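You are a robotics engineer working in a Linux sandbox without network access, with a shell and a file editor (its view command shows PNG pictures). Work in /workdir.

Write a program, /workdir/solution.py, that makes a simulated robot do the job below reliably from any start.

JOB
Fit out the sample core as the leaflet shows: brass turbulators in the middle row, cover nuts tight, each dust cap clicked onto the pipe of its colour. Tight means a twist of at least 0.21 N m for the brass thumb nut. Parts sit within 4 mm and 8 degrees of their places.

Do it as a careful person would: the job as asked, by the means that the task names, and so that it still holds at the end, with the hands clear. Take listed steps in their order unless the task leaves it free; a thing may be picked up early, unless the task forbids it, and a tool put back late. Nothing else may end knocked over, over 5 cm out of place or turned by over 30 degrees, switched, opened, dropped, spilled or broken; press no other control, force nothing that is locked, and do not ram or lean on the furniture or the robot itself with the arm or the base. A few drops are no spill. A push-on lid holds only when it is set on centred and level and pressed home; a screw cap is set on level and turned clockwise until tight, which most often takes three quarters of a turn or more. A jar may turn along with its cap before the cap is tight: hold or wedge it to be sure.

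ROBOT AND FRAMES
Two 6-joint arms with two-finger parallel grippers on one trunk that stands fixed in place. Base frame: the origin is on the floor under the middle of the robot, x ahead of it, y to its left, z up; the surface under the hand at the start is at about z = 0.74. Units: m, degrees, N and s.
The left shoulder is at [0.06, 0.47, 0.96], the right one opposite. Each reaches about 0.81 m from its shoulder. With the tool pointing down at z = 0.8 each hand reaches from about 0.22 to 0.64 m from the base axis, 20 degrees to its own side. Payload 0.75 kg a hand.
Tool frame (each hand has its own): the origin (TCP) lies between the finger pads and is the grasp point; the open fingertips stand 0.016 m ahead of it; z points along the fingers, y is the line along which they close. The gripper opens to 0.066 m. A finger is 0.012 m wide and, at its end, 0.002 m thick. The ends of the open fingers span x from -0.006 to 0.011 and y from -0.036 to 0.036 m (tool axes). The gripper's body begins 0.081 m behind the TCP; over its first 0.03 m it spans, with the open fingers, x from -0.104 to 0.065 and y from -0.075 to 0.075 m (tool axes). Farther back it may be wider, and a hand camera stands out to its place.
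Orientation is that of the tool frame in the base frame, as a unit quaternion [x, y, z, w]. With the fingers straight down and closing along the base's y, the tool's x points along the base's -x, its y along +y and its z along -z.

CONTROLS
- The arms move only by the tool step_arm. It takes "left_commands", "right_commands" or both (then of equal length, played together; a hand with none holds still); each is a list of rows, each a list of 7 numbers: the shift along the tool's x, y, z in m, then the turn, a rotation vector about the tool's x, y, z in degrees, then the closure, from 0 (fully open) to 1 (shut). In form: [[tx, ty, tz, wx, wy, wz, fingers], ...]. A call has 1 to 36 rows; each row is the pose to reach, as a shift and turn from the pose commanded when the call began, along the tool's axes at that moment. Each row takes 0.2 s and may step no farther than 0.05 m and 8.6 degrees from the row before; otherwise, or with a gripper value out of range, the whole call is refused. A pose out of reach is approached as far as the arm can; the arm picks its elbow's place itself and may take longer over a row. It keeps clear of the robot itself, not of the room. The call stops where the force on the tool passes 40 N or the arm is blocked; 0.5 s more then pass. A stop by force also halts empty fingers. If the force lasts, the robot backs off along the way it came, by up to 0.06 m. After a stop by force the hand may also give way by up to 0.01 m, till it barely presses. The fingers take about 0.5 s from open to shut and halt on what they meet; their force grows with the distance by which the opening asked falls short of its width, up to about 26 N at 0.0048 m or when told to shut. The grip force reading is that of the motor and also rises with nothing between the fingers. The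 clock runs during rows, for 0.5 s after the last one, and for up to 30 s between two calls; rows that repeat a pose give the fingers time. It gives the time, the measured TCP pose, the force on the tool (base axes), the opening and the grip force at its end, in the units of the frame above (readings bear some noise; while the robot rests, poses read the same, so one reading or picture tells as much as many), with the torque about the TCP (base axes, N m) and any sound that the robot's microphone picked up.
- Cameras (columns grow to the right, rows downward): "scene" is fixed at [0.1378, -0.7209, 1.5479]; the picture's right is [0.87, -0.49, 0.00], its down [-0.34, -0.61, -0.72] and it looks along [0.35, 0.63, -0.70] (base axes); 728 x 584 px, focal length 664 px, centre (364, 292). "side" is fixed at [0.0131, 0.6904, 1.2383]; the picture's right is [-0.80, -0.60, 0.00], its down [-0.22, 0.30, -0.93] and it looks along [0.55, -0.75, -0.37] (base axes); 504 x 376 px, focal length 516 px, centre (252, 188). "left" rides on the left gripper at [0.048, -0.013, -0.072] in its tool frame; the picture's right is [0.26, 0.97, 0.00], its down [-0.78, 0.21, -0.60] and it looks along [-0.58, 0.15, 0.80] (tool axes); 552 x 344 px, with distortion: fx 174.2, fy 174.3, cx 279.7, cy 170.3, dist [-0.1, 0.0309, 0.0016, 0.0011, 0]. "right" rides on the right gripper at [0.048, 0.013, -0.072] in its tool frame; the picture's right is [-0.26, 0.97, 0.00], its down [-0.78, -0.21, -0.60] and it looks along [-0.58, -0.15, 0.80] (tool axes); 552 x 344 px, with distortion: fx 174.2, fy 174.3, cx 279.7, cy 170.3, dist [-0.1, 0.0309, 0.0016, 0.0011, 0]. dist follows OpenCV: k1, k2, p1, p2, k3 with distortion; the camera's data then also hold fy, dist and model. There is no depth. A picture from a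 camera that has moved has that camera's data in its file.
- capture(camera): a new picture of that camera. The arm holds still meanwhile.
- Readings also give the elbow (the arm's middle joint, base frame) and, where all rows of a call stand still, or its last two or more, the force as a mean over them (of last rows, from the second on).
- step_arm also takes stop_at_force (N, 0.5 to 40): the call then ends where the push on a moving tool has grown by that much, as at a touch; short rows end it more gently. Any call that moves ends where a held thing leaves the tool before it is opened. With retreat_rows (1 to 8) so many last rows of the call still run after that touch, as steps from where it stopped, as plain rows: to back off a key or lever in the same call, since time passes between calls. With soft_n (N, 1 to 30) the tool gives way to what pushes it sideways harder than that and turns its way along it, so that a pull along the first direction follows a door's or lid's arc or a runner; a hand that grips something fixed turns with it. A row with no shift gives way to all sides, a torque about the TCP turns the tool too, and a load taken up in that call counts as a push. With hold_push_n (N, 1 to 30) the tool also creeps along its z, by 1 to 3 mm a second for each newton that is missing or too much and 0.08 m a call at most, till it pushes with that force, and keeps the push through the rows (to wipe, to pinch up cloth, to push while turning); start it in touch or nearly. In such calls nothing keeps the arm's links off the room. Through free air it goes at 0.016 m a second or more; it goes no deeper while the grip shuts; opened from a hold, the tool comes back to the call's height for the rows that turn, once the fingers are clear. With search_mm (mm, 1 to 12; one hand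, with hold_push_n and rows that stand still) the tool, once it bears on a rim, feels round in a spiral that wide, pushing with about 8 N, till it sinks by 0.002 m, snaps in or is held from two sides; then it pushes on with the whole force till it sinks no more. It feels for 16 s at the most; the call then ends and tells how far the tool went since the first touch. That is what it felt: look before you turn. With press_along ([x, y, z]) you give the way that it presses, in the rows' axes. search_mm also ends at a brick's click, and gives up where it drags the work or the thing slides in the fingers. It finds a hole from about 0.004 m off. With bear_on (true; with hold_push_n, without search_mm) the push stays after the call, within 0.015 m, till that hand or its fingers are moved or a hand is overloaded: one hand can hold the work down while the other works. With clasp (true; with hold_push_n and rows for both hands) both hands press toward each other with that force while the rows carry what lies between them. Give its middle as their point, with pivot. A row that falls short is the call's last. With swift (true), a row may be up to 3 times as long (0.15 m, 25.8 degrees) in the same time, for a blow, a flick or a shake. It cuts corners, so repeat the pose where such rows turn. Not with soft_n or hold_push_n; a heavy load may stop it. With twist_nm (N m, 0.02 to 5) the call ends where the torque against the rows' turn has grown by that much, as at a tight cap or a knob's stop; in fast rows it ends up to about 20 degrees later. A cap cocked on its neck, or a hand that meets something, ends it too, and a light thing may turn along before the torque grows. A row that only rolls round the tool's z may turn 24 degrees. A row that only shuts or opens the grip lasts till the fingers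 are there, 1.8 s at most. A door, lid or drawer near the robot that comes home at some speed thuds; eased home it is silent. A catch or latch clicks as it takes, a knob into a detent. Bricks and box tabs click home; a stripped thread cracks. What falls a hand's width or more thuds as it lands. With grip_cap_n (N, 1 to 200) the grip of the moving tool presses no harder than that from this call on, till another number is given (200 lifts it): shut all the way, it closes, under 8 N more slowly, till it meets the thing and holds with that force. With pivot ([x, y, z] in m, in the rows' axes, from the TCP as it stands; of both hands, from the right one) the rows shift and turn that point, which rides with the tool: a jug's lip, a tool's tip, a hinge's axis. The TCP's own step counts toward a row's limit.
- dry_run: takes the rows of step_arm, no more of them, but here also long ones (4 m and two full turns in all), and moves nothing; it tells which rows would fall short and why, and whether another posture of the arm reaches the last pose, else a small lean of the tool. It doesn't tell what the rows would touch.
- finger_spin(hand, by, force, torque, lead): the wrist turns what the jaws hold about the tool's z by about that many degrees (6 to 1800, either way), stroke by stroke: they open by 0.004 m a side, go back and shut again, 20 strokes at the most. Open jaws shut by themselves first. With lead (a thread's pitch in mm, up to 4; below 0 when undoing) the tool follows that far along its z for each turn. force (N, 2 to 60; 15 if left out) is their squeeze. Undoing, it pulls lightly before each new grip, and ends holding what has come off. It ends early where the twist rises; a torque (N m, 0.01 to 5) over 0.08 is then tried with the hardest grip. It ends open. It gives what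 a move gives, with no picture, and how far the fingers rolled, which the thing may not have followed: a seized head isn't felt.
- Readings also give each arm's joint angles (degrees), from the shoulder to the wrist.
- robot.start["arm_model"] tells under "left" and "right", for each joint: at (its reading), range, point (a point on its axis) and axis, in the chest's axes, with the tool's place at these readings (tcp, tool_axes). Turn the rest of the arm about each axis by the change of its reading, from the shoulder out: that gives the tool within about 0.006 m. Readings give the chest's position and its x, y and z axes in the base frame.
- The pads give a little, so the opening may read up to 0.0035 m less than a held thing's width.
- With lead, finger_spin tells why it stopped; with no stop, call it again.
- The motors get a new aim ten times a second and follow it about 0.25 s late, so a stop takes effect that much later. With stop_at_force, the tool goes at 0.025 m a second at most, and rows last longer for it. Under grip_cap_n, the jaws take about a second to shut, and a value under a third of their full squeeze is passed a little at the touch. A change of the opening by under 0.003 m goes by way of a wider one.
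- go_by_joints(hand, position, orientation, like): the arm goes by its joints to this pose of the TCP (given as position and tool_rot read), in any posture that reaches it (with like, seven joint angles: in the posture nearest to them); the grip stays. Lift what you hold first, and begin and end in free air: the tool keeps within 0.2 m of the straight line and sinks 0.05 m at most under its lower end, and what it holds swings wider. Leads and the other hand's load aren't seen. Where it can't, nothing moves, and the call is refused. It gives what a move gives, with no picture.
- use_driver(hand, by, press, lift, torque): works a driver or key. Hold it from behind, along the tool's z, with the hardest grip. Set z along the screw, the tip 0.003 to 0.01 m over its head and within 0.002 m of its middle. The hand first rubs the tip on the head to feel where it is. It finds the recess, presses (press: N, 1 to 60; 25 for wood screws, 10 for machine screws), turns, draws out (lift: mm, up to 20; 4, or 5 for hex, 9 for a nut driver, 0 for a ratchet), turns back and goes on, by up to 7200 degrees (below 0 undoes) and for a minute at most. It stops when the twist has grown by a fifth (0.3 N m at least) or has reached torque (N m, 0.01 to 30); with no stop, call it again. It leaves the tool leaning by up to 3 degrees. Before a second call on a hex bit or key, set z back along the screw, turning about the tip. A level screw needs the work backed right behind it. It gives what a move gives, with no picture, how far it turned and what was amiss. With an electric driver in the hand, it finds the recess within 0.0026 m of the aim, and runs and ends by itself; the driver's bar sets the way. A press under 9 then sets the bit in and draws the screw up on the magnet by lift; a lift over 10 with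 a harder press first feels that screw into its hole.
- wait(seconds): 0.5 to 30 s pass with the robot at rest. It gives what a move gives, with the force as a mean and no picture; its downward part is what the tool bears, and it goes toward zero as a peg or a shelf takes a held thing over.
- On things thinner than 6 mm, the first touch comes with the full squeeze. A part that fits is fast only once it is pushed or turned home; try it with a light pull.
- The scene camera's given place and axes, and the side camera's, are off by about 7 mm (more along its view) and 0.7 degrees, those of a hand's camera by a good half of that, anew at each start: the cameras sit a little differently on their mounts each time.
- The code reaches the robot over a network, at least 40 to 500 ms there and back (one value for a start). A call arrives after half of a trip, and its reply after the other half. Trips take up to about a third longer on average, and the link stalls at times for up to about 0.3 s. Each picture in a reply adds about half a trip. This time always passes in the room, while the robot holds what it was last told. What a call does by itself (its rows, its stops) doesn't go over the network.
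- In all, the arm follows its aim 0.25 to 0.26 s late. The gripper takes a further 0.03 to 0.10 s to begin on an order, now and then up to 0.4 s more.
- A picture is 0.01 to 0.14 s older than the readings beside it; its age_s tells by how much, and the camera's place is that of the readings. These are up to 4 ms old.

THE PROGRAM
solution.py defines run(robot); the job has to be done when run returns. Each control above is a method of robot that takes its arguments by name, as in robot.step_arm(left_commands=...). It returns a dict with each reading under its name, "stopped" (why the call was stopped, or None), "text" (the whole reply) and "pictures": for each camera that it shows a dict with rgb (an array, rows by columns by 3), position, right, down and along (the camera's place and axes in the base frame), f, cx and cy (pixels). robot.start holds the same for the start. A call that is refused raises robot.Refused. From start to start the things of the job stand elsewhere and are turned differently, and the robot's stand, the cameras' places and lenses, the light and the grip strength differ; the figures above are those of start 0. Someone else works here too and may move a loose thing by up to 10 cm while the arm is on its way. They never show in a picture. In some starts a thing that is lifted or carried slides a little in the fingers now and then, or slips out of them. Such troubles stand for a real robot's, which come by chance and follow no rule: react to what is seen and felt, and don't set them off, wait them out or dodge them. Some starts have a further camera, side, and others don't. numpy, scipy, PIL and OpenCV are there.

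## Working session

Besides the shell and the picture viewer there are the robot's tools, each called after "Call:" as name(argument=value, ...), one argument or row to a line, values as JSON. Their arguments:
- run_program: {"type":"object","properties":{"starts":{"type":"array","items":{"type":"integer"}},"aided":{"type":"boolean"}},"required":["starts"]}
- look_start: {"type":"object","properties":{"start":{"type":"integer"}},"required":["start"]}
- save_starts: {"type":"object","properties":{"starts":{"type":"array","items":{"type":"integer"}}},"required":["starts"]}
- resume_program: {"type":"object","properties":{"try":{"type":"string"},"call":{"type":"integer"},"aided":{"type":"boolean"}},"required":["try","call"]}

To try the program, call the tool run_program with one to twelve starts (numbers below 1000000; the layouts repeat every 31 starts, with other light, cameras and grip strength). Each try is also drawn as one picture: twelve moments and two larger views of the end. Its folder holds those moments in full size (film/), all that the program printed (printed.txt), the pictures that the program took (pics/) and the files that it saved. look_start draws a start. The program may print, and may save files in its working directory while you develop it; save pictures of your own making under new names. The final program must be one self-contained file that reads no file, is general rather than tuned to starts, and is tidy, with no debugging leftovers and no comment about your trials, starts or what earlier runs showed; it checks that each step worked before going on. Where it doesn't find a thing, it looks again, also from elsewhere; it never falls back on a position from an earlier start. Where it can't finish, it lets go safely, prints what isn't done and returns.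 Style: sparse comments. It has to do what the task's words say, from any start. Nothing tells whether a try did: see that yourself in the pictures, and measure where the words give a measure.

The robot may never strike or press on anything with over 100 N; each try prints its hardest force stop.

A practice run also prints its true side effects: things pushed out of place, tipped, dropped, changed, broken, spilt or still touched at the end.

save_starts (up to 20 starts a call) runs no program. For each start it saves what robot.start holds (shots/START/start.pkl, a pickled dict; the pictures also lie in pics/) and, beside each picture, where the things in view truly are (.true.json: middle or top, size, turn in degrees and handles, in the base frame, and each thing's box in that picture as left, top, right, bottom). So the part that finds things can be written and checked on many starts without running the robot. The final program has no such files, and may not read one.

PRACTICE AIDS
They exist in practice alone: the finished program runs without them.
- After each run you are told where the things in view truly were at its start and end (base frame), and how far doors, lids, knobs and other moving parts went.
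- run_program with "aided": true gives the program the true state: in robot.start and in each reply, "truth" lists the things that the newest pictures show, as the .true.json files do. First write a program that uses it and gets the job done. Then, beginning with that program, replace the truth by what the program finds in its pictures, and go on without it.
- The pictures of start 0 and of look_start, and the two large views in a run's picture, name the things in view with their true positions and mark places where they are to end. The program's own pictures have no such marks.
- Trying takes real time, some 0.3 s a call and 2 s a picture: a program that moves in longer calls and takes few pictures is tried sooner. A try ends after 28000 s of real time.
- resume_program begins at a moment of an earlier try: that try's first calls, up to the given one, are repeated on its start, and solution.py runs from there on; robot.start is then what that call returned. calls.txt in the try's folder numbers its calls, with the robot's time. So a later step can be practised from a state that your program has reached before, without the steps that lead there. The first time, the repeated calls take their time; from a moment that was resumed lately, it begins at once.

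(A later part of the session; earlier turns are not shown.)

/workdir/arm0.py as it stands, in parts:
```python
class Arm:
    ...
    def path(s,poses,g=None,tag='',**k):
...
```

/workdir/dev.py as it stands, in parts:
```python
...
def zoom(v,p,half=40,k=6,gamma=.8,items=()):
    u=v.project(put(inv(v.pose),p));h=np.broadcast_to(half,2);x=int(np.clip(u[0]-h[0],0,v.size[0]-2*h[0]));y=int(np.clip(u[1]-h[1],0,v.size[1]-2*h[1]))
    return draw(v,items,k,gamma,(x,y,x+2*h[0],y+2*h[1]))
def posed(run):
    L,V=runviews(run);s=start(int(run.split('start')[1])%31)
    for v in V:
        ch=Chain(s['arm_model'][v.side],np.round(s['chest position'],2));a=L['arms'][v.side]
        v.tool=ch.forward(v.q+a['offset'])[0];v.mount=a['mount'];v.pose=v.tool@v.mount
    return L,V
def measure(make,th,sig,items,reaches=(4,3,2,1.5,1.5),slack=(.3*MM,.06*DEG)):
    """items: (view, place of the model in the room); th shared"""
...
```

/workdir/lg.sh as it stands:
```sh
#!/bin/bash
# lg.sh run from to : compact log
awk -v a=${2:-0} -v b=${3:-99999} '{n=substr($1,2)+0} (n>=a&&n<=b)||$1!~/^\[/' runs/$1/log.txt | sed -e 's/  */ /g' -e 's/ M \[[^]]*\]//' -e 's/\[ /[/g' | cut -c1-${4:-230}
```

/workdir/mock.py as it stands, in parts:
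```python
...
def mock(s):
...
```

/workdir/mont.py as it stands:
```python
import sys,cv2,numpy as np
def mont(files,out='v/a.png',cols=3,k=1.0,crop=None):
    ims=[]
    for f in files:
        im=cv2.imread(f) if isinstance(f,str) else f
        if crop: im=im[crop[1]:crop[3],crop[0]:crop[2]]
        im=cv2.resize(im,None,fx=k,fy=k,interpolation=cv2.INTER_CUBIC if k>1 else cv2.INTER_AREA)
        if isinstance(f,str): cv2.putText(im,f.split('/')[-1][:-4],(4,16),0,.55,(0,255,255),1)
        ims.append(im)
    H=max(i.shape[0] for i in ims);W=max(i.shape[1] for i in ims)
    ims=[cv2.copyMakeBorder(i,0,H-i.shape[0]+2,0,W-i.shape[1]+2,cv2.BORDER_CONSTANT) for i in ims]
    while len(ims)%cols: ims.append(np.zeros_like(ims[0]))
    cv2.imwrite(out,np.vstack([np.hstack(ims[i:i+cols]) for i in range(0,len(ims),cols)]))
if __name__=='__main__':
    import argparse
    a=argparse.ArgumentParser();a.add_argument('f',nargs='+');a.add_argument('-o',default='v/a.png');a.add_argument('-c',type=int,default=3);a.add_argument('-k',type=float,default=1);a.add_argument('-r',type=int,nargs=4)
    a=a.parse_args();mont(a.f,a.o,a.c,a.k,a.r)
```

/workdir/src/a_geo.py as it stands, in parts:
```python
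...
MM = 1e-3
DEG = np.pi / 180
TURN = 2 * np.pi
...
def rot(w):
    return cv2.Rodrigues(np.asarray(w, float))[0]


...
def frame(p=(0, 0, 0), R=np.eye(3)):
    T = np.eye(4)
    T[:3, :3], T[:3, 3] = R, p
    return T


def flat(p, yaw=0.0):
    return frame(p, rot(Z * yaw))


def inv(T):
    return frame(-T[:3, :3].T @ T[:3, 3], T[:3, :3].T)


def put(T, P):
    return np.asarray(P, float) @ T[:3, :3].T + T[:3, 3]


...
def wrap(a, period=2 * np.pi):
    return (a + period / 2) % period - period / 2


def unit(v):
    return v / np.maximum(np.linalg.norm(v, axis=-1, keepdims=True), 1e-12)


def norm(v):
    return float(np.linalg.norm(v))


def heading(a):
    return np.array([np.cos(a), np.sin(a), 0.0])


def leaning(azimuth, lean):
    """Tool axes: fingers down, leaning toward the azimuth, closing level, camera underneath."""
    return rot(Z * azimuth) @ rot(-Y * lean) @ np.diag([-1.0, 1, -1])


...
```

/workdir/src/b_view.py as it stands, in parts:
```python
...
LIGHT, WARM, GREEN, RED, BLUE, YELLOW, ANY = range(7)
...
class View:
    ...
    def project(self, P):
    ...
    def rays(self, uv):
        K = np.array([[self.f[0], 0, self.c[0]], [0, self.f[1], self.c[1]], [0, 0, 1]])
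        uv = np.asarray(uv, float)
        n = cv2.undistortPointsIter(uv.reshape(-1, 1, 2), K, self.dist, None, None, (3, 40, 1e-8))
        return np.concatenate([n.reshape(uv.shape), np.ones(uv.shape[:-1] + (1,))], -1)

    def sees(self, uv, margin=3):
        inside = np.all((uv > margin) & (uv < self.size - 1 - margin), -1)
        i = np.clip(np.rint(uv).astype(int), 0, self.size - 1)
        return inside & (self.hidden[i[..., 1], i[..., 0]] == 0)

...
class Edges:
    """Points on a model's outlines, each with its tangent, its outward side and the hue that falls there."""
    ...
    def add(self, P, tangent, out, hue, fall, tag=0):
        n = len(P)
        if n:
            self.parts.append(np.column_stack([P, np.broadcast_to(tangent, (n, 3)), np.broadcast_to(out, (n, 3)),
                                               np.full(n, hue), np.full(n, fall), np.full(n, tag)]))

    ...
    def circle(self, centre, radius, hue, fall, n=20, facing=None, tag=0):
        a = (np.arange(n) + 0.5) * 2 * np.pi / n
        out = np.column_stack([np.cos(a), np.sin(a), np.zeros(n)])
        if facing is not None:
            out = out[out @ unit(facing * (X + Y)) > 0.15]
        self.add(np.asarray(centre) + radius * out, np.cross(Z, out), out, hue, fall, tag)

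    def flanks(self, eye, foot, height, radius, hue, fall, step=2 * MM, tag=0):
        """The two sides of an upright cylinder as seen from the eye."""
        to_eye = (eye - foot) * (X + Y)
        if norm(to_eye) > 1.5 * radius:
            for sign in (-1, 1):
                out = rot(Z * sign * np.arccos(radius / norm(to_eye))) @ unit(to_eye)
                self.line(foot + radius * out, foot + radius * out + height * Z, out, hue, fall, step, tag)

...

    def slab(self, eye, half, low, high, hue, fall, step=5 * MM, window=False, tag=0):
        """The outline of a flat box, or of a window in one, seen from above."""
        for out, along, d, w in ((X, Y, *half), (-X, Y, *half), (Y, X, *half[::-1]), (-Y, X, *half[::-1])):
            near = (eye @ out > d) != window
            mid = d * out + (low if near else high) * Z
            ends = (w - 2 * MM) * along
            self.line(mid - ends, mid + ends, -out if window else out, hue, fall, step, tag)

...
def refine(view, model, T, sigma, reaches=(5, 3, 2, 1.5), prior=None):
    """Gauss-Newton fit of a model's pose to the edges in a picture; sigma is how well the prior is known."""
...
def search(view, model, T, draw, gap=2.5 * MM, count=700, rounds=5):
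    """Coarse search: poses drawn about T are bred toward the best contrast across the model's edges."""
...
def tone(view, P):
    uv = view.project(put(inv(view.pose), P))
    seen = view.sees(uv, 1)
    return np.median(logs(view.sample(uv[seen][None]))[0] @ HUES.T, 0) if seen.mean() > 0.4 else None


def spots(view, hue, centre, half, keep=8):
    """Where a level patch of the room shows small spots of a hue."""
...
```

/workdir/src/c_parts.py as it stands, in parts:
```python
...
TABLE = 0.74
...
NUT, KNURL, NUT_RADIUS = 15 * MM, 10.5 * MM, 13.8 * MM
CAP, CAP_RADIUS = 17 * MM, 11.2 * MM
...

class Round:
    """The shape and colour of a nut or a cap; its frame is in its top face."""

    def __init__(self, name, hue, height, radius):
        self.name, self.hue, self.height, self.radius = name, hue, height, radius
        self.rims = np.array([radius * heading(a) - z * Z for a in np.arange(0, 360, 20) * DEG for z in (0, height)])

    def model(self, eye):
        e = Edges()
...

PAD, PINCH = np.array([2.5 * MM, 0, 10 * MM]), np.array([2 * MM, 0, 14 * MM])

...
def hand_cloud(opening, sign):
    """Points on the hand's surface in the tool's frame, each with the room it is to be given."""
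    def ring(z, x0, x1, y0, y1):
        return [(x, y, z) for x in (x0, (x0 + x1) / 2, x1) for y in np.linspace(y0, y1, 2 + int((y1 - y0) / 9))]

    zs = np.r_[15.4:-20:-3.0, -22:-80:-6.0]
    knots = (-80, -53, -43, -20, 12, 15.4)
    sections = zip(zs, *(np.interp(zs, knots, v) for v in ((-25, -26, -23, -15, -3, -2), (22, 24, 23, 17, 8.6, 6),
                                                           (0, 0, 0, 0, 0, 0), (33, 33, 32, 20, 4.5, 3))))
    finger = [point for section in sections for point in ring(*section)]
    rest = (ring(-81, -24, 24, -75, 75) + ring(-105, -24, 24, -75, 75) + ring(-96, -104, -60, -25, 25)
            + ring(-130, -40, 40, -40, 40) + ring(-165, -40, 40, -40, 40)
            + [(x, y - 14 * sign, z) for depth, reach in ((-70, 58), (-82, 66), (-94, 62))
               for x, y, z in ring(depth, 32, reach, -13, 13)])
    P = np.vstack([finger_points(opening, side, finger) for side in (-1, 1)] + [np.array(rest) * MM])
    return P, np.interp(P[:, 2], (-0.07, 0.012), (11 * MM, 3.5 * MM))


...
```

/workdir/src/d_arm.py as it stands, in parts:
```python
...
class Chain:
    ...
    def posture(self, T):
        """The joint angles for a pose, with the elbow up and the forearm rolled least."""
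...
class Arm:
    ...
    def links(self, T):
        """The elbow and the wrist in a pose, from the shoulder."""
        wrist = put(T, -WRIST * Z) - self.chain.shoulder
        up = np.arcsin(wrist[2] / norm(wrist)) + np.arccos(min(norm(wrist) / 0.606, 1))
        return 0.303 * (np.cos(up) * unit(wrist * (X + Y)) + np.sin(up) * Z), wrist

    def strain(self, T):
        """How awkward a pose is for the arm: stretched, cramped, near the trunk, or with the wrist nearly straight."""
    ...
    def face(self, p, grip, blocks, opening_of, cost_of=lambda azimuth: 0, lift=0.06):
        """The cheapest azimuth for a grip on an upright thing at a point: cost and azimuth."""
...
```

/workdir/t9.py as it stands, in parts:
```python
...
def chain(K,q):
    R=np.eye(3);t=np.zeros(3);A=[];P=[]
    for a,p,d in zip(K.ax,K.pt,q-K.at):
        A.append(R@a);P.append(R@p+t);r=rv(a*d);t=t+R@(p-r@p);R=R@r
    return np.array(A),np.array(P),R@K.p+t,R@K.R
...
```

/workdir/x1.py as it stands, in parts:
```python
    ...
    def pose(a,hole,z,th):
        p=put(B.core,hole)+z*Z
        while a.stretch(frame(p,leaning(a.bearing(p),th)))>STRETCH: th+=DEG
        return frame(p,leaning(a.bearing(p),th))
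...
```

View /workdir/v/a.png

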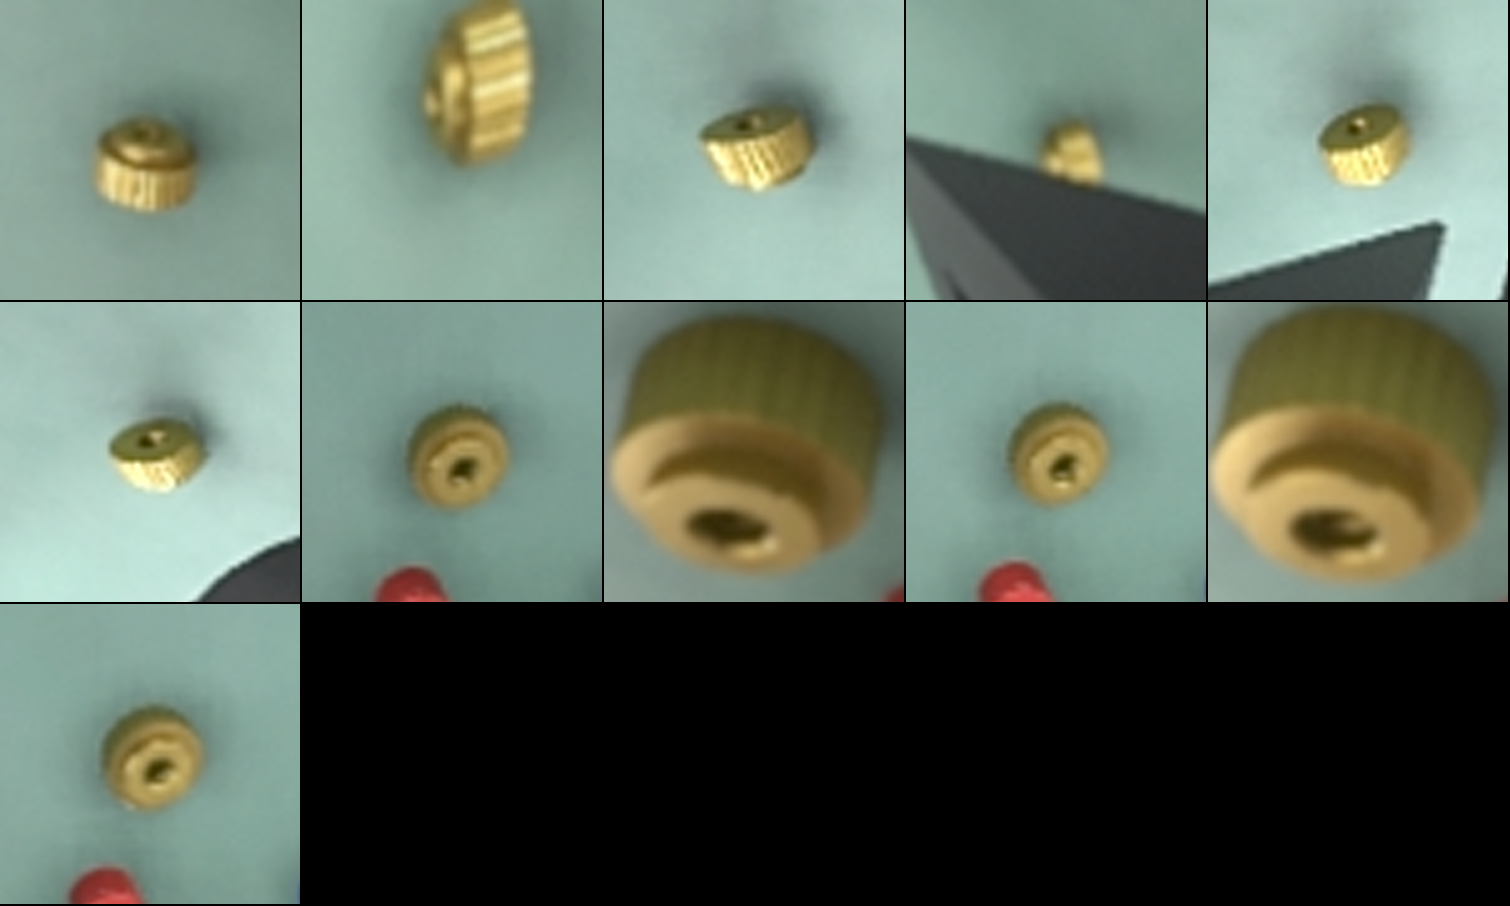

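```bash
cd /workdir; ./lg.sh 034_start0 492 512 230; echo; ./lg.sh 034_start25 335 349 230; echo; ./lg.sh 034_start30 436 449 230
```

```text
[492] mv r 3 [534.28 -149.53 862.49] q [32. 49. 50. 5. 78. -70.] lag [0.01 -1.89 -0.06 0.01 -0.5 -0.1 ] F [-3.4 -2.3 -1.2] op 41.3 0.1 t 946.7 
[493] mv r 6 [534.86 -149.67 903.09] q [32. 48. 45. 5. 85. -70.] lag [0.05 -2.82 -0.76 -0.03 0.03 0.46] F [-1.3 -0.9 -3.6] op 41.3 0.1 t 948.6 
[493] DONE 2
[493] PICK thumb nut right [282.41 -316.35 755. ] lean 39 az 110
[494] mv r 20 [286.34 -321.03 798.29] q [6. 17. 139. 54. 49. -155.] lag [-0.08 -0.26 -0.15 -0.53 0.49 0.56] F [2. 1. 1.8] op 41.3 0.1 t 953.7 
[496] mv r 3 [282.42 -320.88 789.22] q [6. 19. 139. 55. 49. -156.] lag [-0.12 -0.13 -0.76 -0.02 0.24 0.11] F [-4.8 -0.7 2.1] op 41.3 0.1 t 955.2 
[497] mv r 4 [284.79 -319.59 777.66] q [7. 22. 138. 56. 47. -159.] lag [-0.01 -0.16 -0.42 0.23 0.09 -0.49] F [-3. -0.7 2.8] op 41.3 0.0 t 956.7 
[498] mv r 3 [284.86 -320.41 767.81] q [6. 24. 138. 58. 46. -162.] lag [-0.19 -0.13 0.14 0.23 0.16 0.03] F [2.1 0.2 2.9] op 41.3 0.2 t 958.1 
[499] mv r 3 [283.24 -319.85 762.77] q [7. 25. 138. 59. 46. -162.] lag [-0.02 0.04 -0.34 0.6 -0.08 -0.75] F [-3.3 -1.4 2.9] op 41.3 0.1 t 959.4 
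[500] mv r 2 [284.64 -320.31 759.95] q [6. 26. 138. 60. 46. -164.] lag [0.03 -0.31 -0.27 0.01 -0.19 -0.02] F [-3.1 -0.7 2.7] op 41.3 0.0 t 960.7 
[501] mv r 2 [284.63 -320.69 759.27] q [7. 26. 138. 59. 45. -163.] lag [0.21 -1.59 0.36 0.2 0.05 -0. ] F [3.8 -0.3 -4.8] op 41.3 0.0 t 961.7 
[502] mv r 5 [284.63 -320.21 759.56] q [7. 26. 138. 60. 45. -164.] lag [0.19 -1.51 0.19 -0.27 0.12 0.39] F [3.9 0.4 -0.3] op 26.9 26.0 t 963.6 
[504] mv r 3 [286.94 -320.51 798.6 ] q [7. 17. 138. 53. 49. -155.] lag [0.12 -1.53 0.15 -0.04 0.21 0.26] F [4.8 -0.5 -3.3] op 46.4 0.0 t 966.6 
[505] mv r 5 [288.67 -321.2 826.98] q [7. 11. 138. 49. 53. -148.] lag [0.12 -1.7 -0.4 0.04 0.19 -0.01] F [-1.4 -0.3 -4.1] op 46.4 0.1 t 968.2 
[506] mv r 16 [353.8 -160.73 929.96] q [46. 9. 105. -0. 52. -7.] lag [0.4 -0.14 -0.65 -0.47 -0.39 0.94] F [-3.6 -4.7 -0.4] op 46.4 0.0 t 972.4 
[508] mv r 7 [395.78 -324.52 931.55] q [23. -2. 119. -1. 49. -5.] lag [-0.27 -1.53 0.25 0.3 -0.62 -0.32] F [5.3 2.9 0.5] op 46.4 0.1 t 974.9 
[510] mv r 5 [381.76 -400.19 990.63] q [12. -11. 116. -1. 65. -6.] lag [-0.37 -1.14 -0.92 0.08 0.08 -0.17] F [0.2 0.1 -3. ] op 46.4 0.1 t 976.9 
[511] mv l 11 [356.88 47.2 929.24] q [56. 25. 82. -2. 57. 2.] lag [0.05 -0.47 -0.62 0.02 -0.07 0.15] F [-0.6 0.8 1.7] op 7.6 0.1 t 980.6 

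[335] mv r 5 [481.58 -68.78 942.95] q [44. 28. 77. 1. 41. 5.] lag [0.04 -2.6 -0.6 0.3 0.08 -0.29] F [2.3 1.4 -3.5] op 52.4 0.1 t 589.5 
[336] odd []
[336] PICK thumb nut right [282.28 -88.56 754.99] lean 9 az 55
[337] mv r 10 [283.76 -86.16 802.93] q [61. 27. 104. -0. 36. 10.] lag [0.16 -0.22 0.18 -0.2 -0.5 0.42] F [0.4 0.6 2.4] op 41.0 0.1 t 594.2 
[339] mv r 4 [282.36 -87.28 789.45] q [61. 29. 105. -1. 34. 11.] lag [0.11 -0.22 -0.01 0.02 -0.02 0.27] F [1.4 0.1 2.3] op 41.0 0.1 t 596.2 
[340] mv r 3 [281.52 -88.66 776.13] q [61. 30. 105. -0. 32. 12.] lag [-0.1 -0.35 -0.15 0.22 -0.01 -0.21] F [-1.2 -1.6 2.1] op 41.0 0.0 t 597.5 
[341] mv r 3 [281.27 -87.84 768.18] q [61. 32. 105. -0. 31. 11.] lag [0.14 -0.3 -0.6 0.15 -0.25 -0.23] F [-2.4 -5.4 2.4] op 41.0 0.1 t 598.9 
[342] mv r 3 [281.66 -86.62 762.77] q [61. 32. 105. -0. 30. 11.] lag [0.1 -0.27 0.01 0.2 -0.27 -0.06] F [0.6 -0.2 1.7] op 41.0 0.0 t 600.3 
[343] mv r 2 [282.02 -86.4 761.71] q [61. 33. 105. -0. 30. 11.] lag [-0.16 -0.16 -0.08 0.17 0.09 -0. ] F [-0.2 1.1 2.3] op 41.0 0.2 t 601.5 
[344] mv r 2 [281.81 -87.1 760.55] q [61. 33. 105. -0. 30. 11.] lag [-0.15 -0.17 -0.68 0.21 0.52 -0.03] F [-1.7 -4.7 0.9] op 41.0 0.0 t 602.7 
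[345] mv r 5 [282.62 -87.83 760.57] q [61. 33. 105. -1. 30. 12.] lag [-0.03 -0.34 -0.22 0.26 -0.34 -0.36] F [-2.1 -4.7 2.4] op 27.1 19.7 t 604.6 
[347] mv r 3 [283.55 -87.12 799.07] q [61. 28. 104. -1. 36. 12.] lag [-0.08 -2.44 -0.52 0.42 0.15 -0.48] F [0. 0. -2.5] op 46.5 0.0 t 608.0 
[348] mv r 5 [283.8 -86.76 827.12] q [61. 25. 103. -1. 40. 12.] lag [-0.11 -2.54 -0.42 0.17 -0.2 -0.21] F [-0.2 -0.3 -4.5] op 46.5 0.0 t 609.8 
[348] PICK thumb nut right [467.9 -161.56 754.99] lean 12 az 47
[349] mv r 3 [284.17 -87.43 891.43] q [61. 18. 99. -0. 51. 11.] lag [-0.04 -2.25 -0.92 0.1 0.23 -0.18] F [-0.6 0.1 -3.5] op 46.5 0.0 t 611.7 

[436] mv r 5 [540.21 -105.04 942.87] q [36. 32. 71. 1. 48. 2.] lag [0.11 -3.13 0.63 -0.2 -0.12 0.17] F [6.9 6.3 -0.9] op 51.4 0.1 t 831.8 
[437] odd []
[437] PICK thumb nut right [476.27 -104.21 754.99] lean 33 az 11
[438] mv r 11 [471.96 -104.43 804.97] q [48. 37. 93. -41. 30. 73.] lag [0.15 0.33 -0.73 -0.18 0.19 0.36] F [0.7 1. 2.5] op 41.6 0.0 t 835.8 
[440] mv r 4 [472.9 -104.54 788.61] q [48. 39. 92. -42. 30. 75.] lag [0.2 -0.05 -0.86 -0.35 0.07 0.46] F [-4.2 -4.8 2.4] op 41.6 0.0 t 837.9 
[441] mv r 3 [472.14 -104.64 778.47] q [48. 40. 93. -45. 29. 78.] lag [0.1 0.09 -0.5 0.17 -0.06 -0.29] F [-0.5 2.1 2.1] op 41.6 0.1 t 839.3 
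[442] mv r 3 [474.19 -104.1 767.39] q [48. 42. 92. -46. 28. 79.] lag [0. -0.23 -0.58 -0.05 0.02 -0. ] F [-2.3 -1.8 2.4] op 41.6 0.1 t 840.7 
[443] mv r 2 [472.3 -104.29 762.02] q [48. 42. 92. -47. 28. 80.] lag [0.21 -0.24 0.01 -0.37 -0.16 0.45] F [1.2 2.6 1.9] op 41.6 0.1 t 841.9 
[444] mv r 5 [472.02 -104.5 761.53] q [48. 42. 92. -47. 28. 79.] lag [0.25 -0.26 -0.02 -0.64 -0.11 0.8 ] F [1.8 0.9 5.1] op 26.9 22.5 t 843.9 
[445] mv r 4 [471.12 -103.37 796.81] q [48. 38. 92. -40. 31. 72.] lag [0.19 -3. -0.48 0.05 0.17 -0.27] F [0.8 -0.5 -3.8] op 28.2 0.0 t 845.5 
[446] >> step_arm stopped in row 2 (right hand): the held thing left the tool; the commanded pose is now the measured one ['stopped in row 2 (right hand): the held thing left the tool; the commanded pose is now the measured one']
[447] mv r 0 [472.04 -100.45 810.96] q [48. 36. 92. -38. 31. 71.] lag [-0.01 -1.48 -0.44 -0.15 -0.17 -0.07] F [-0.1 -0.7 -1.1] op 0.1 18.0 t 847.8 
[448] mv r 3 [472.6 -99.55 811.98] q [48. 36. 92. -38. 31. 71.] lag [0.02 -1.41 -0.42 -0.15 0.11 -0.21] F [0.8 0.4 -0.7] op 45.9 0.0 t 849.4 
[449] mv r 5 [472.9 -99.1 839.73] q [48. 33. 91. -34. 34. 67.] lag [0.01 -2.79 -0.39 0.12 -0.21 -0.58] F [0. -0.1 -2.7] op 45.9 0.1 t 851.2 
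[449] PICK thumb nut right [491.64 -237.76 754.99] lean 33 az -7
```

```bash
cd /workdir; rm -rf src_bak2; cp -r src src_bak2; grep -n "\.drum(\|\.flanks(" src/*.py
python - <<'E'
import re
p='src/b_view.py';s=open(p).read()
a=s.index('    def flanks(self');b=s.index('    def slab(self')
s=s[:a]+s[b:]
open(p,'w').write(s)
p='src/c_parts.py';s=open(p).read()
a=s.index('class Round:');b=s.index('PAD, PINCH =')
new='''def ring(radius, n=18):
    return radius * np.array([heading(a) for a in (np.arange(n) + 0.5) * TURN / n])


def drum_outline(eye, radius, low, high):
    """Points on the outline of a cylinder about z, and their tangents."""
    out = ring(1.0, int(TURN * radius / (2.2 * MM)))
    lines = [np.column_stack([radius * out + z * Z, np.cross(Z, out)])[(out @ eye > radius) != (end * (eye[2] - z) > 0)]
             for z, end in ((low, -1), (high, 1))]
    if norm(eye[:2]) > max(radius, 0.15 * norm(eye)):
        for side in (-1, 1):
            flank = radius * rot(Z * side * np.arccos(radius / norm(eye[:2]))) @ unit(eye * (X + Y))
            lines += [np.r_[flank + z * Z, Z] for z in np.arange(low + MM, high - 0.5 * MM, 2.1 * MM)]
    return np.hsplit(np.vstack(lines), 2)


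class Round:
    """The shape and colour of a nut or a cap; its frame is in its top face."""

    def __init__(self, name, hue, drums, bores):
        self.name, self.hue, self.drums, self.bores = name, hue, drums, bores
        self.radius, self.wall, self.height = drums[0][0], -drums[0][1], -drums[-1][1]
        self.rims = np.vstack([ring(radius) + z * Z for radius, *ends in drums for z in ends])

    def inside(self, P):
        return np.any([(np.hypot(P[..., 0], P[..., 1]) < radius) & (P[..., 2] > low) & (P[..., 2] < high)
                       for radius, low, high in self.drums], 0)

    def model(self, eye):
        e = Edges()
        for radius, low, high in self.drums:
            P, tangent = drum_outline(eye, radius, low, high)
            sight = unit(P - eye)
            out = unit(np.cross(tangent, sight))
            out *= np.sign(np.sum(out * (P - (low + high) / 2 * Z), 1))[:, None]
            clear = ~self.inside(P + 0.5 * MM * out + np.linspace(-0.03, 0.03, 61)[:, None, None] * sight).any(0)
            e.add(P[clear], tangent[clear], out[clear], self.hue, 0.4)
        for radius, z, end in self.bores:
            if end * (eye[2] - z) > 0.25 * norm(eye):
                e.circle(z * Z, radius, LIGHT, -0.4, 16, tag=1)
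        return e


THUMB_NUT = Round("thumb nut", YELLOW, [(NUT_RADIUS, -KNURL, 0), (8.5 * MM, -NUT, -KNURL)],
                  [(4.45 * MM, 0, 1), (4.45 * MM, -NUT, -1)])
RED_CAP, BLUE_CAP = (Round(name, hue, [(CAP_RADIUS, -CAP, 0)], [(8.8 * MM, -CAP, -1)])
                     for name, hue in (("red cap", RED), ("blue cap", BLUE)))


class Loose:
    """A nut or a cap on the table, tipped toward a heading by so many quarter turns."""

    def __init__(self, kind, p, yaw=0.0, turns=0):
        self.kind, self.yaw, self.turns = kind, yaw + (turns % 4 == 3) * np.pi, abs((turns + 1) % 4 - 1)
        self.p = np.r_[p[:2], TABLE + (kind.height - kind.wall / 2, kind.radius, kind.wall / 2)[self.turns]]
        self.tip = rot(self.turns * TURN / 4 * Y)
        self.T = flat(self.p, self.yaw) @ frame(R=self.tip) @ frame(kind.wall / 2 * Z)

    def block(self):
        kind = self.kind
        if self.turns == 1:
            return block(flat(self.p, self.yaw), (kind.height / 2, kind.radius), kind.radius, MM)
        return block(flat([*self.p[:2], TABLE]), (0, 0), kind.height, kind.radius)

    def fitted(self, view):
        """Where a picture shows it if it lies this way, and the fit."""
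        def doubt(rise, tilt):
            return (np.array([[3 * MM, 3 * MM, rise], [tilt, tilt, 0.35 if self.turns == 1 else tilt]]) @ abs(self.tip)).ravel()

        T = search(view, self.kind.model, inv(view.pose) @ self.T, np.diag(0.7 * doubt(0, 0)), 2 * MM, 60, 3)
        fit = refine(view, self.kind.model, T, doubt(0.2 * MM, 1e-3), (2.5, 1.5))
        T = view.pose @ fit.T
        return Loose(self.kind, put(T, -self.kind.wall / 2 * Z), np.arctan2(-T[0, 1], T[1, 1]), self.turns), fit


'''
s=s[:a]+new+s[b:]
s=s.replace("    def ring(z, x0, x1, y0, y1):","    def rim(z, x0, x1, y0, y1):")
a=s.index("    finger = [point for section");b=s.index("    P = np.vstack([finger_points")
s=s[:a]+s[a:b].replace("ring(","rim(")+s[b:]
open(p,'w').write(s)
E
cat > t64.py <<'E'
from dev import *
ims=[]
for run,p,lo,hi in(('034_start0',[.306,-.313,.754],500,535),('034_start25',[.273,-.075,.754],483,512),('034_start30',[.416,-.063,.747],585,620)):
    L,V=posed(run);p=np.array(p);off=L['core'][:3,3]-np.array({'034_start0':[.535,-.07,.812],'034_start25':[.535,-.02,.812],'034_start30':[.585,-.07,.812]}[run]);p=p+off
    k=0
    for v in V:
        P=put(inv(v.pose),p);uv=v.project(P)
        if lo<=v.n<=hi and P[2]>0 and v.sees(uv[None],15)[0] and k<5:
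            sp=spots(v,YELLOW,np.r_[p[:2],TABLE+8*MM],(.04,.04));k+=1
            if not sp:continue
            t0=time.time();H=[Loose(THUMB_NUT,sp[0],y,t).fitted(v) for y,t in[(0,0),(0,2)]+[(a*45*DEG,1) for a in range(8)]]
            sc=[2*f.count-f.shown.sum() for _,f in H];b=int(np.argmax(sc))
            print(run,v.n,v.side,'%.2f'%norm(P),(sp[0]-p)[:2]*1e3,np.array(sc),b,'%.2f yaw %.0f'%(H[b][1].share,H[b][0].yaw/DEG),(H[b][0].p-p)*1e3,'%.2f'%(time.time()-t0));ims.append(zoom(v,p,30,5,items=[(THUMB_NUT.model,H[b][1].T)]))
            if norm(P)<.12:
                mk=lambda th:Round('',YELLOW,[(th[0],-th[1],0),(th[2],-NUT,-th[1])],[(th[3],-NUT,-1)]).model
                print(measure(mk,[NUT_RADIUS,KNURL,8.5*MM,4.45*MM],2*MM,[(v,v.pose@H[b][1].T)])[0]*1e3)
mont(ims,cols=5)
E
python t64.py
```

```text
src/b_view.py:115:        self.flanks(eye, foot, height, radius, hue, fall, tag=tag)
src/c_parts.py:120:        e.drum(eye, -wall * Z, wall, self.radius, self.hue, 0.4)
034_start0 515 right 0.26 [8. 2.] [ 1 11 41 44 -9 -2 -5  8 -8  7] 3 0.82 yaw 21 [ 4.73 -0.81 -0.21] 0.13
034_start25 484 right 0.25 [-2.  8.] [-20 -15   0 -19   1   5  14 -10 -23 -22] 6 0.66 yaw 152 [-2.02  4.91 -0.24] 0.13
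034_start25 489 left 0.33 [0. 0.] [-19  -7  -3 -27 -15  31   4 -16  -4  17] 5 0.72 yaw 141 [-1.81  4.01 -0.24] 0.13
034_start25 492 right 0.33 [-4.  4.] [ 4  4 -6  8  7 22 16  6 10 11] 5 0.96 yaw 147 [-1.35  6.92 -0.24] 0.12
034_start25 495 left 0.29 [0. 2.] [ -3  13  23 -27  15  46  29 -27  -2  29] 5 0.82 yaw 141 [-1.9   4.68 -0.24] 0.12
034_start25 507 left 0.44 [2. 0.] [ 8  3 39 -2 25 47 39 13  9 43] 5 0.83 yaw 139 [-0.59  2.87 -0.24] 0.12
034_start30 587 right 0.28 [ 0. -2.] [ 63  53   5   6   6 -20   8  30  -1   2] 0 0.98 yaw 0 [-0.42 -1.79  2.74] 0.12
034_start30 590 left 0.10 [-2.  0.] [-34  19 -53 -44 -42 -45 -41 -42 -45 -51] 1 0.64 yaw 0 [ 1.03 -1.97 -1.76] 0.13
[13.94 10.91  9.68  4.91]
034_start30 595 right 0.29 [ 0. -2.] [61 51  5  9 -6 12  9 21 13  2] 0 0.97 yaw -0 [-0.43 -2.09  2.74] 0.13
034_start30 598 left 0.10 [-2.  0.] [-26  35 -47 -34 -43 -42 -39 -63 -43 -47] 1 0.75 yaw 0 [ 1.13 -1.78 -1.76] 0.15
[13.86 10.82  9.47  4.91]
034_start30 603 right 0.28 [ 0. -2.] [47 49  6  1 -8  8  3 25  7 -8] 1 0.88 yaw -0 [ 0.53 -0.37 -1.76] 0.14
```

View /workdir/v/a.png

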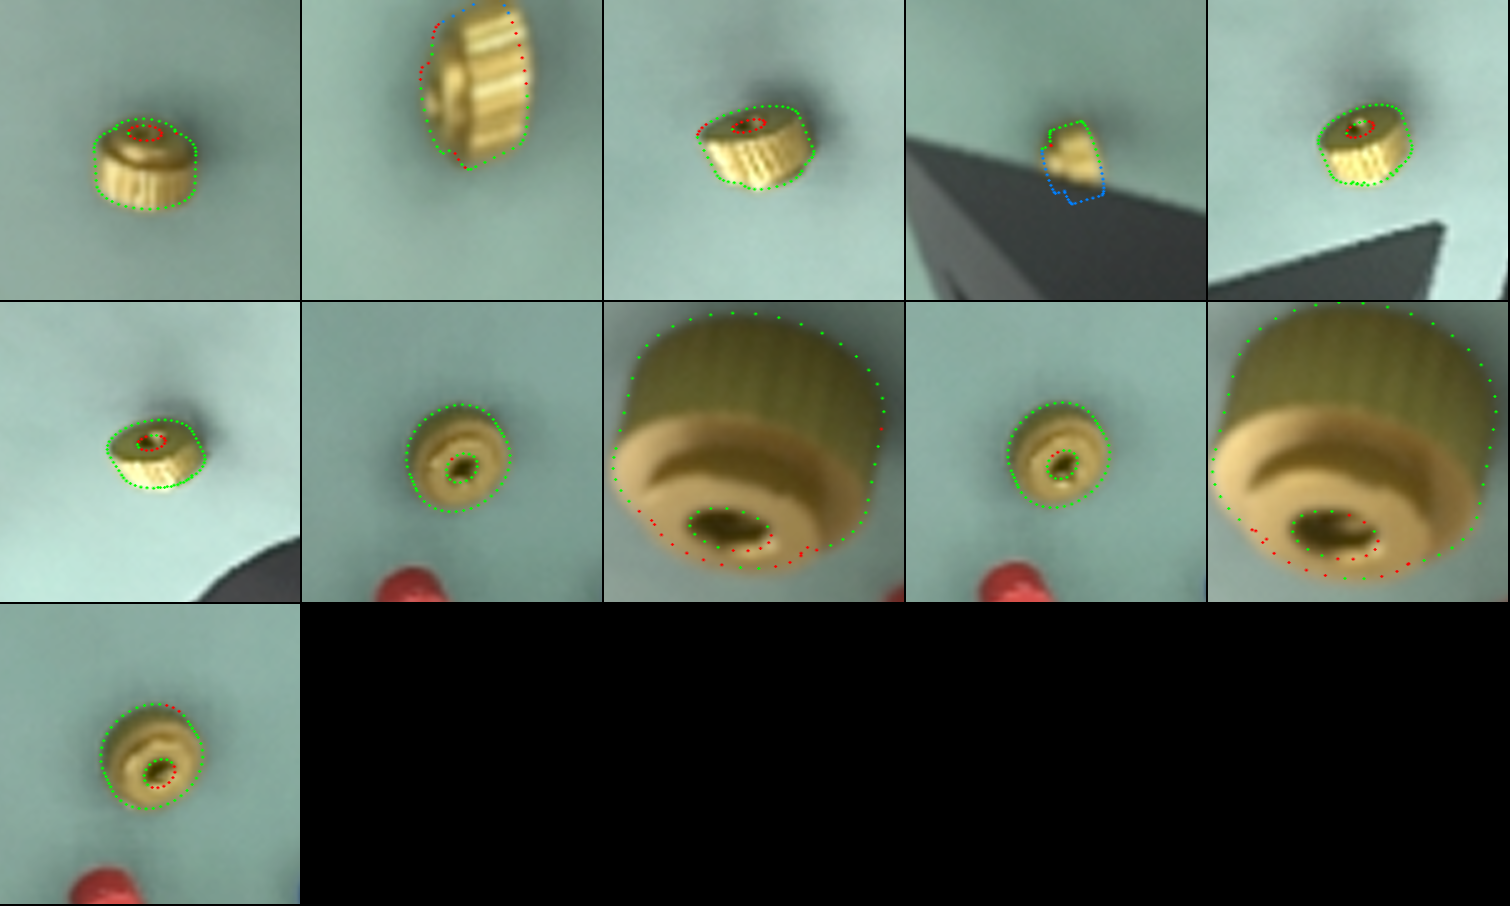

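```bash
cd /workdir; cat > t65.py <<'E'
from dev import *
THUMB_NUT=Round("thumb nut", YELLOW, [(NUT_RADIUS, -KNURL, 0), (9.6 * MM, -NUT, -KNURL)],[(4.45 * MM, 0, 1), (4.7 * MM, -NUT, -1)])
rows=[]
for run in sorted(os.path.basename(r) for r in glob.glob('runs/034_*')):
    L,V=posed(run)
    for v in V[::2]:
        if not v.truth or v.opening<0: continue
        for kind in(THUMB_NUT,RED_CAP,BLUE_CAP):
            c=v.pose[:3,3]+v.pose[:3,2]*0+0;ray=v.pose[:3,:3]@v.rays([[276,150]])[0]
            if ray[2]>-.3:continue
            c=c+ray*(TABLE+8*MM-c[2])/ray[2]
            for sp in spots(v,kind.hue,c,(.2,.2)):
                d=norm(sp-v.pose[:3,3])
                if d>.42 or not(.2<sp[0]<.62 and -.4<sp[1]<.2) or np.abs(put(inv(L['core']),sp)[:2]/(.075,.115)).max()<1:continue
                own,ar=tone(v,sp+ring(7*MM)),tone(v,sp+ring(26*MM))
                if own is None or ar is None:continue
                tr=[t for t in v.truth if norm(np.array(t['centre'])-sp)<.022 and('nut' in t['name'] or 'cap' in t['name'])]
                rows.append((run,v.n,kind.name,tr[0]['name'] if tr else '-',tr[0]['tilt'] if tr else 0,d,(own-ar)[[RED,BLUE,YELLOW]],sp))
pickle.dump(rows,open('hues.pkl','wb'))
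import collections
G=collections.defaultdict(list)
for r in rows:G[(r[2],r[3],r[4]>20)].append(r[6])
for k,g in sorted(G.items()):print(k,len(g),*[np.percentile(g,q,axis=0) for q in(2,10,50,90,98)])
E
time python t65.py
```

```text
('blue cap', '-', False) 353 [-0.31 -0.   -0.87] [-0.23  0.   -0.77] [-0.04  0.09 -0.1 ] [ 0.    0.74 -0.  ] [0.01 0.82 0.  ]
('blue cap', 'blue dust cap', False) 12 [-0.27  0.21 -0.87] [-0.25  0.69 -0.86] [-0.22  0.79 -0.84] [-0.18  0.81 -0.73] [-0.05  0.82 -0.22]
('blue cap', 'brass thumb nut', False) 10 [-0.15 -0.   -0.16] [-0.08  0.   -0.15] [-0.01  0.03 -0.03] [ 0.02  0.15 -0.  ] [0.03 0.15 0.  ]
('blue cap', 'brass thumb nut', True) 1 [-0.  0. -0.] [-0.  0. -0.] [-0.  0. -0.] [-0.  0. -0.] [-0.  0. -0.]
('blue cap', 'red dust cap', False) 1 [ 0. -0.  0.] [ 0. -0.  0.] [ 0. -0.  0.] [ 0. -0.  0.] [ 0. -0.  0.]
('red cap', '-', False) 470 [ 0.01 -0.66  0.01] [ 0.06 -0.34  0.04] [ 0.22 -0.18  0.22] [ 0.49 -0.01  0.4 ] [1.02 0.01 0.78]
('red cap', 'brass thumb nut', False) 60 [ 0.16 -0.83  0.34] [ 0.21 -0.81  0.55] [ 0.38 -0.76  0.84] [ 0.44 -0.51  0.9 ] [ 0.46 -0.32  0.92]
('red cap', 'brass thumb nut', True) 7 [ 0.29 -0.81  0.69] [ 0.3  -0.78  0.69] [ 0.35 -0.75  0.82] [ 0.37 -0.63  0.85] [ 0.37 -0.62  0.88]
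('red cap', 'red dust cap', False) 46 [ 0.74 -0.66  0.49] [ 0.9  -0.65  0.59] [ 1.24 -0.56  0.81] [ 1.35 -0.42  0.92] [ 1.4  -0.33  0.94]
('thumb nut', '-', False) 494 [-0.   -0.68  0.  ] [ 0.01 -0.38  0.01] [ 0.2  -0.21  0.26] [ 0.47 -0.01  0.47] [ 0.98 -0.    0.77]
('thumb nut', 'blue dust cap', False) 3 [-0.   -0.01  0.  ] [-0.   -0.01  0.  ] [ 0.   -0.01  0.01] [ 0.01 -0.    0.01] [ 0.01 -0.    0.01]
('thumb nut', 'brass thumb nut', False) 66 [ 0.04 -0.83  0.04] [ 0.21 -0.81  0.47] [ 0.38 -0.75  0.82] [ 0.43 -0.43  0.89] [ 0.46 -0.03  0.91]
('thumb nut', 'brass thumb nut', True) 9 [ 0.22 -0.81  0.53] [ 0.26 -0.79  0.65] [ 0.34 -0.75  0.82] [ 0.36 -0.59  0.86] [ 0.37 -0.49  0.88]
('thumb nut', 'red dust cap', False) 46 [ 0.74 -0.66  0.49] [ 0.9  -0.65  0.59] [ 1.23 -0.57  0.81] [ 1.35 -0.42  0.92] [ 1.4  -0.33  0.94]
real	0m21.202s
user	0m18.899s
sys	0m1.082s
```

```bash
cd /workdir; python - <<'E'
p='src/c_parts.py';s=open(p).read()
s=s.replace('''(8.5 * MM, -NUT, -KNURL)],
                  [(4.45 * MM, 0, 1), (4.45 * MM, -NUT, -1)])''','''(9.6 * MM, -NUT, -KNURL)],
                  [(4.45 * MM, 0, 1), (4.7 * MM, -NUT, -1)])''')
s=s.replace('''                e.circle(z * Z, radius, LIGHT, -0.4, 16, tag=1)
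        return e

''','''                e.circle(z * Z, radius, LIGHT, -0.4, 16, tag=1)
        return e

    def colours(self, view, p):
        """Whether a picture shows its colour at a point."""
        own, around = tone(view, p + ring(6.5 * MM)), tone(view, p + ring(26 * MM))
        if own is None or around is None:
            return False
        red, blue, yellow = (own - around)[[RED, BLUE, YELLOW]]
        return self.hue == (RED if red > 0.6 else BLUE if blue > 0.42 else YELLOW if yellow > 0.18 and red > 0.08 else None)

''')
s=s.replace('''self.turns), fit

''','''self.turns), fit

    def sight(self, view, lead):
        """How the part lies in a picture, the way that is expected being given a lead; None if it is not there."""
        guesses = ([Loose(self.kind, self.p, self.yaw, turns) for turns in (0, 2)]
                   + [Loose(self.kind, self.p, self.yaw + n * TURN / 8, 1) for n in range(8)])
        part, fit = max((guess.fitted(view) for guess in guesses),
                        key=lambda seen: 2 * seen[1].count - seen[1].shown.sum() + lead * self.lies_like(seen[0]))
        return part if fit.count >= 28 and fit.share > 0.62 and self.kind.colours(view, part.p) else None

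    def lies_like(self, other):
        return self.turns == other.turns and abs(wrap(self.yaw - other.yaw)) < 20 * DEG

''')
s=s.replace("rim(-105, -24, 24, -75, 75) + rim(-96, -104, -60, -25, 25)\n","rim(-105, -24, 24, -75, 75)\n            + rim(-81, -104, -60, -25, 25) + rim(-111, -104, -60, -25, 25)\n")
open(p,'w').write(s)
E
cat > t66.py <<'E'
from mock import *
B=mock(0);rng=np.random.default_rng(0);n=0
for k in range(400):
    a=B.arms[k%2];T=frame([rng.uniform(.25,.55),rng.uniform(-.3,.3),.76],leaning(rng.uniform(0,TURN),rng.uniform(-36,54)*DEG))
    if a.strain(T)>20:continue
    elbow,wrist=a.links(T);fore=unit(wrist-elbow)
    pitch=unit(np.cross(fore,T[:3,2]));level=unit(np.cross(Z,wrist))
    c=pitch@level
    pitch*=1 if c>np.cos(125*DEG) else -1
    roll=np.degrees(np.arccos(pitch@T[:3,1]))
    try:q=a.chain.posture(T)/DEG
    except Trouble as e:print('T',a.strain(T));continue
    n+=1
    if abs(roll-abs(q[5]))>4 or n<5:print(a.side,'%.0f %.0f'%(roll,np.degrees(np.arccos(c))),q)
print(n)
E
python t66.py
```

```text
left 22 16 [ 38.3   50.92  76.17 -15.98  85.58 -22.11]
right 93 28 [15.51 39.55 93.8  28.38 42.13 92.29]
right 174 4 [ 52.94  31.71 111.12  -3.72  59.22 174.  ]
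left 17 7 [ 54.6   30.64 110.74  -6.82  52.3  -17.27]
172
```

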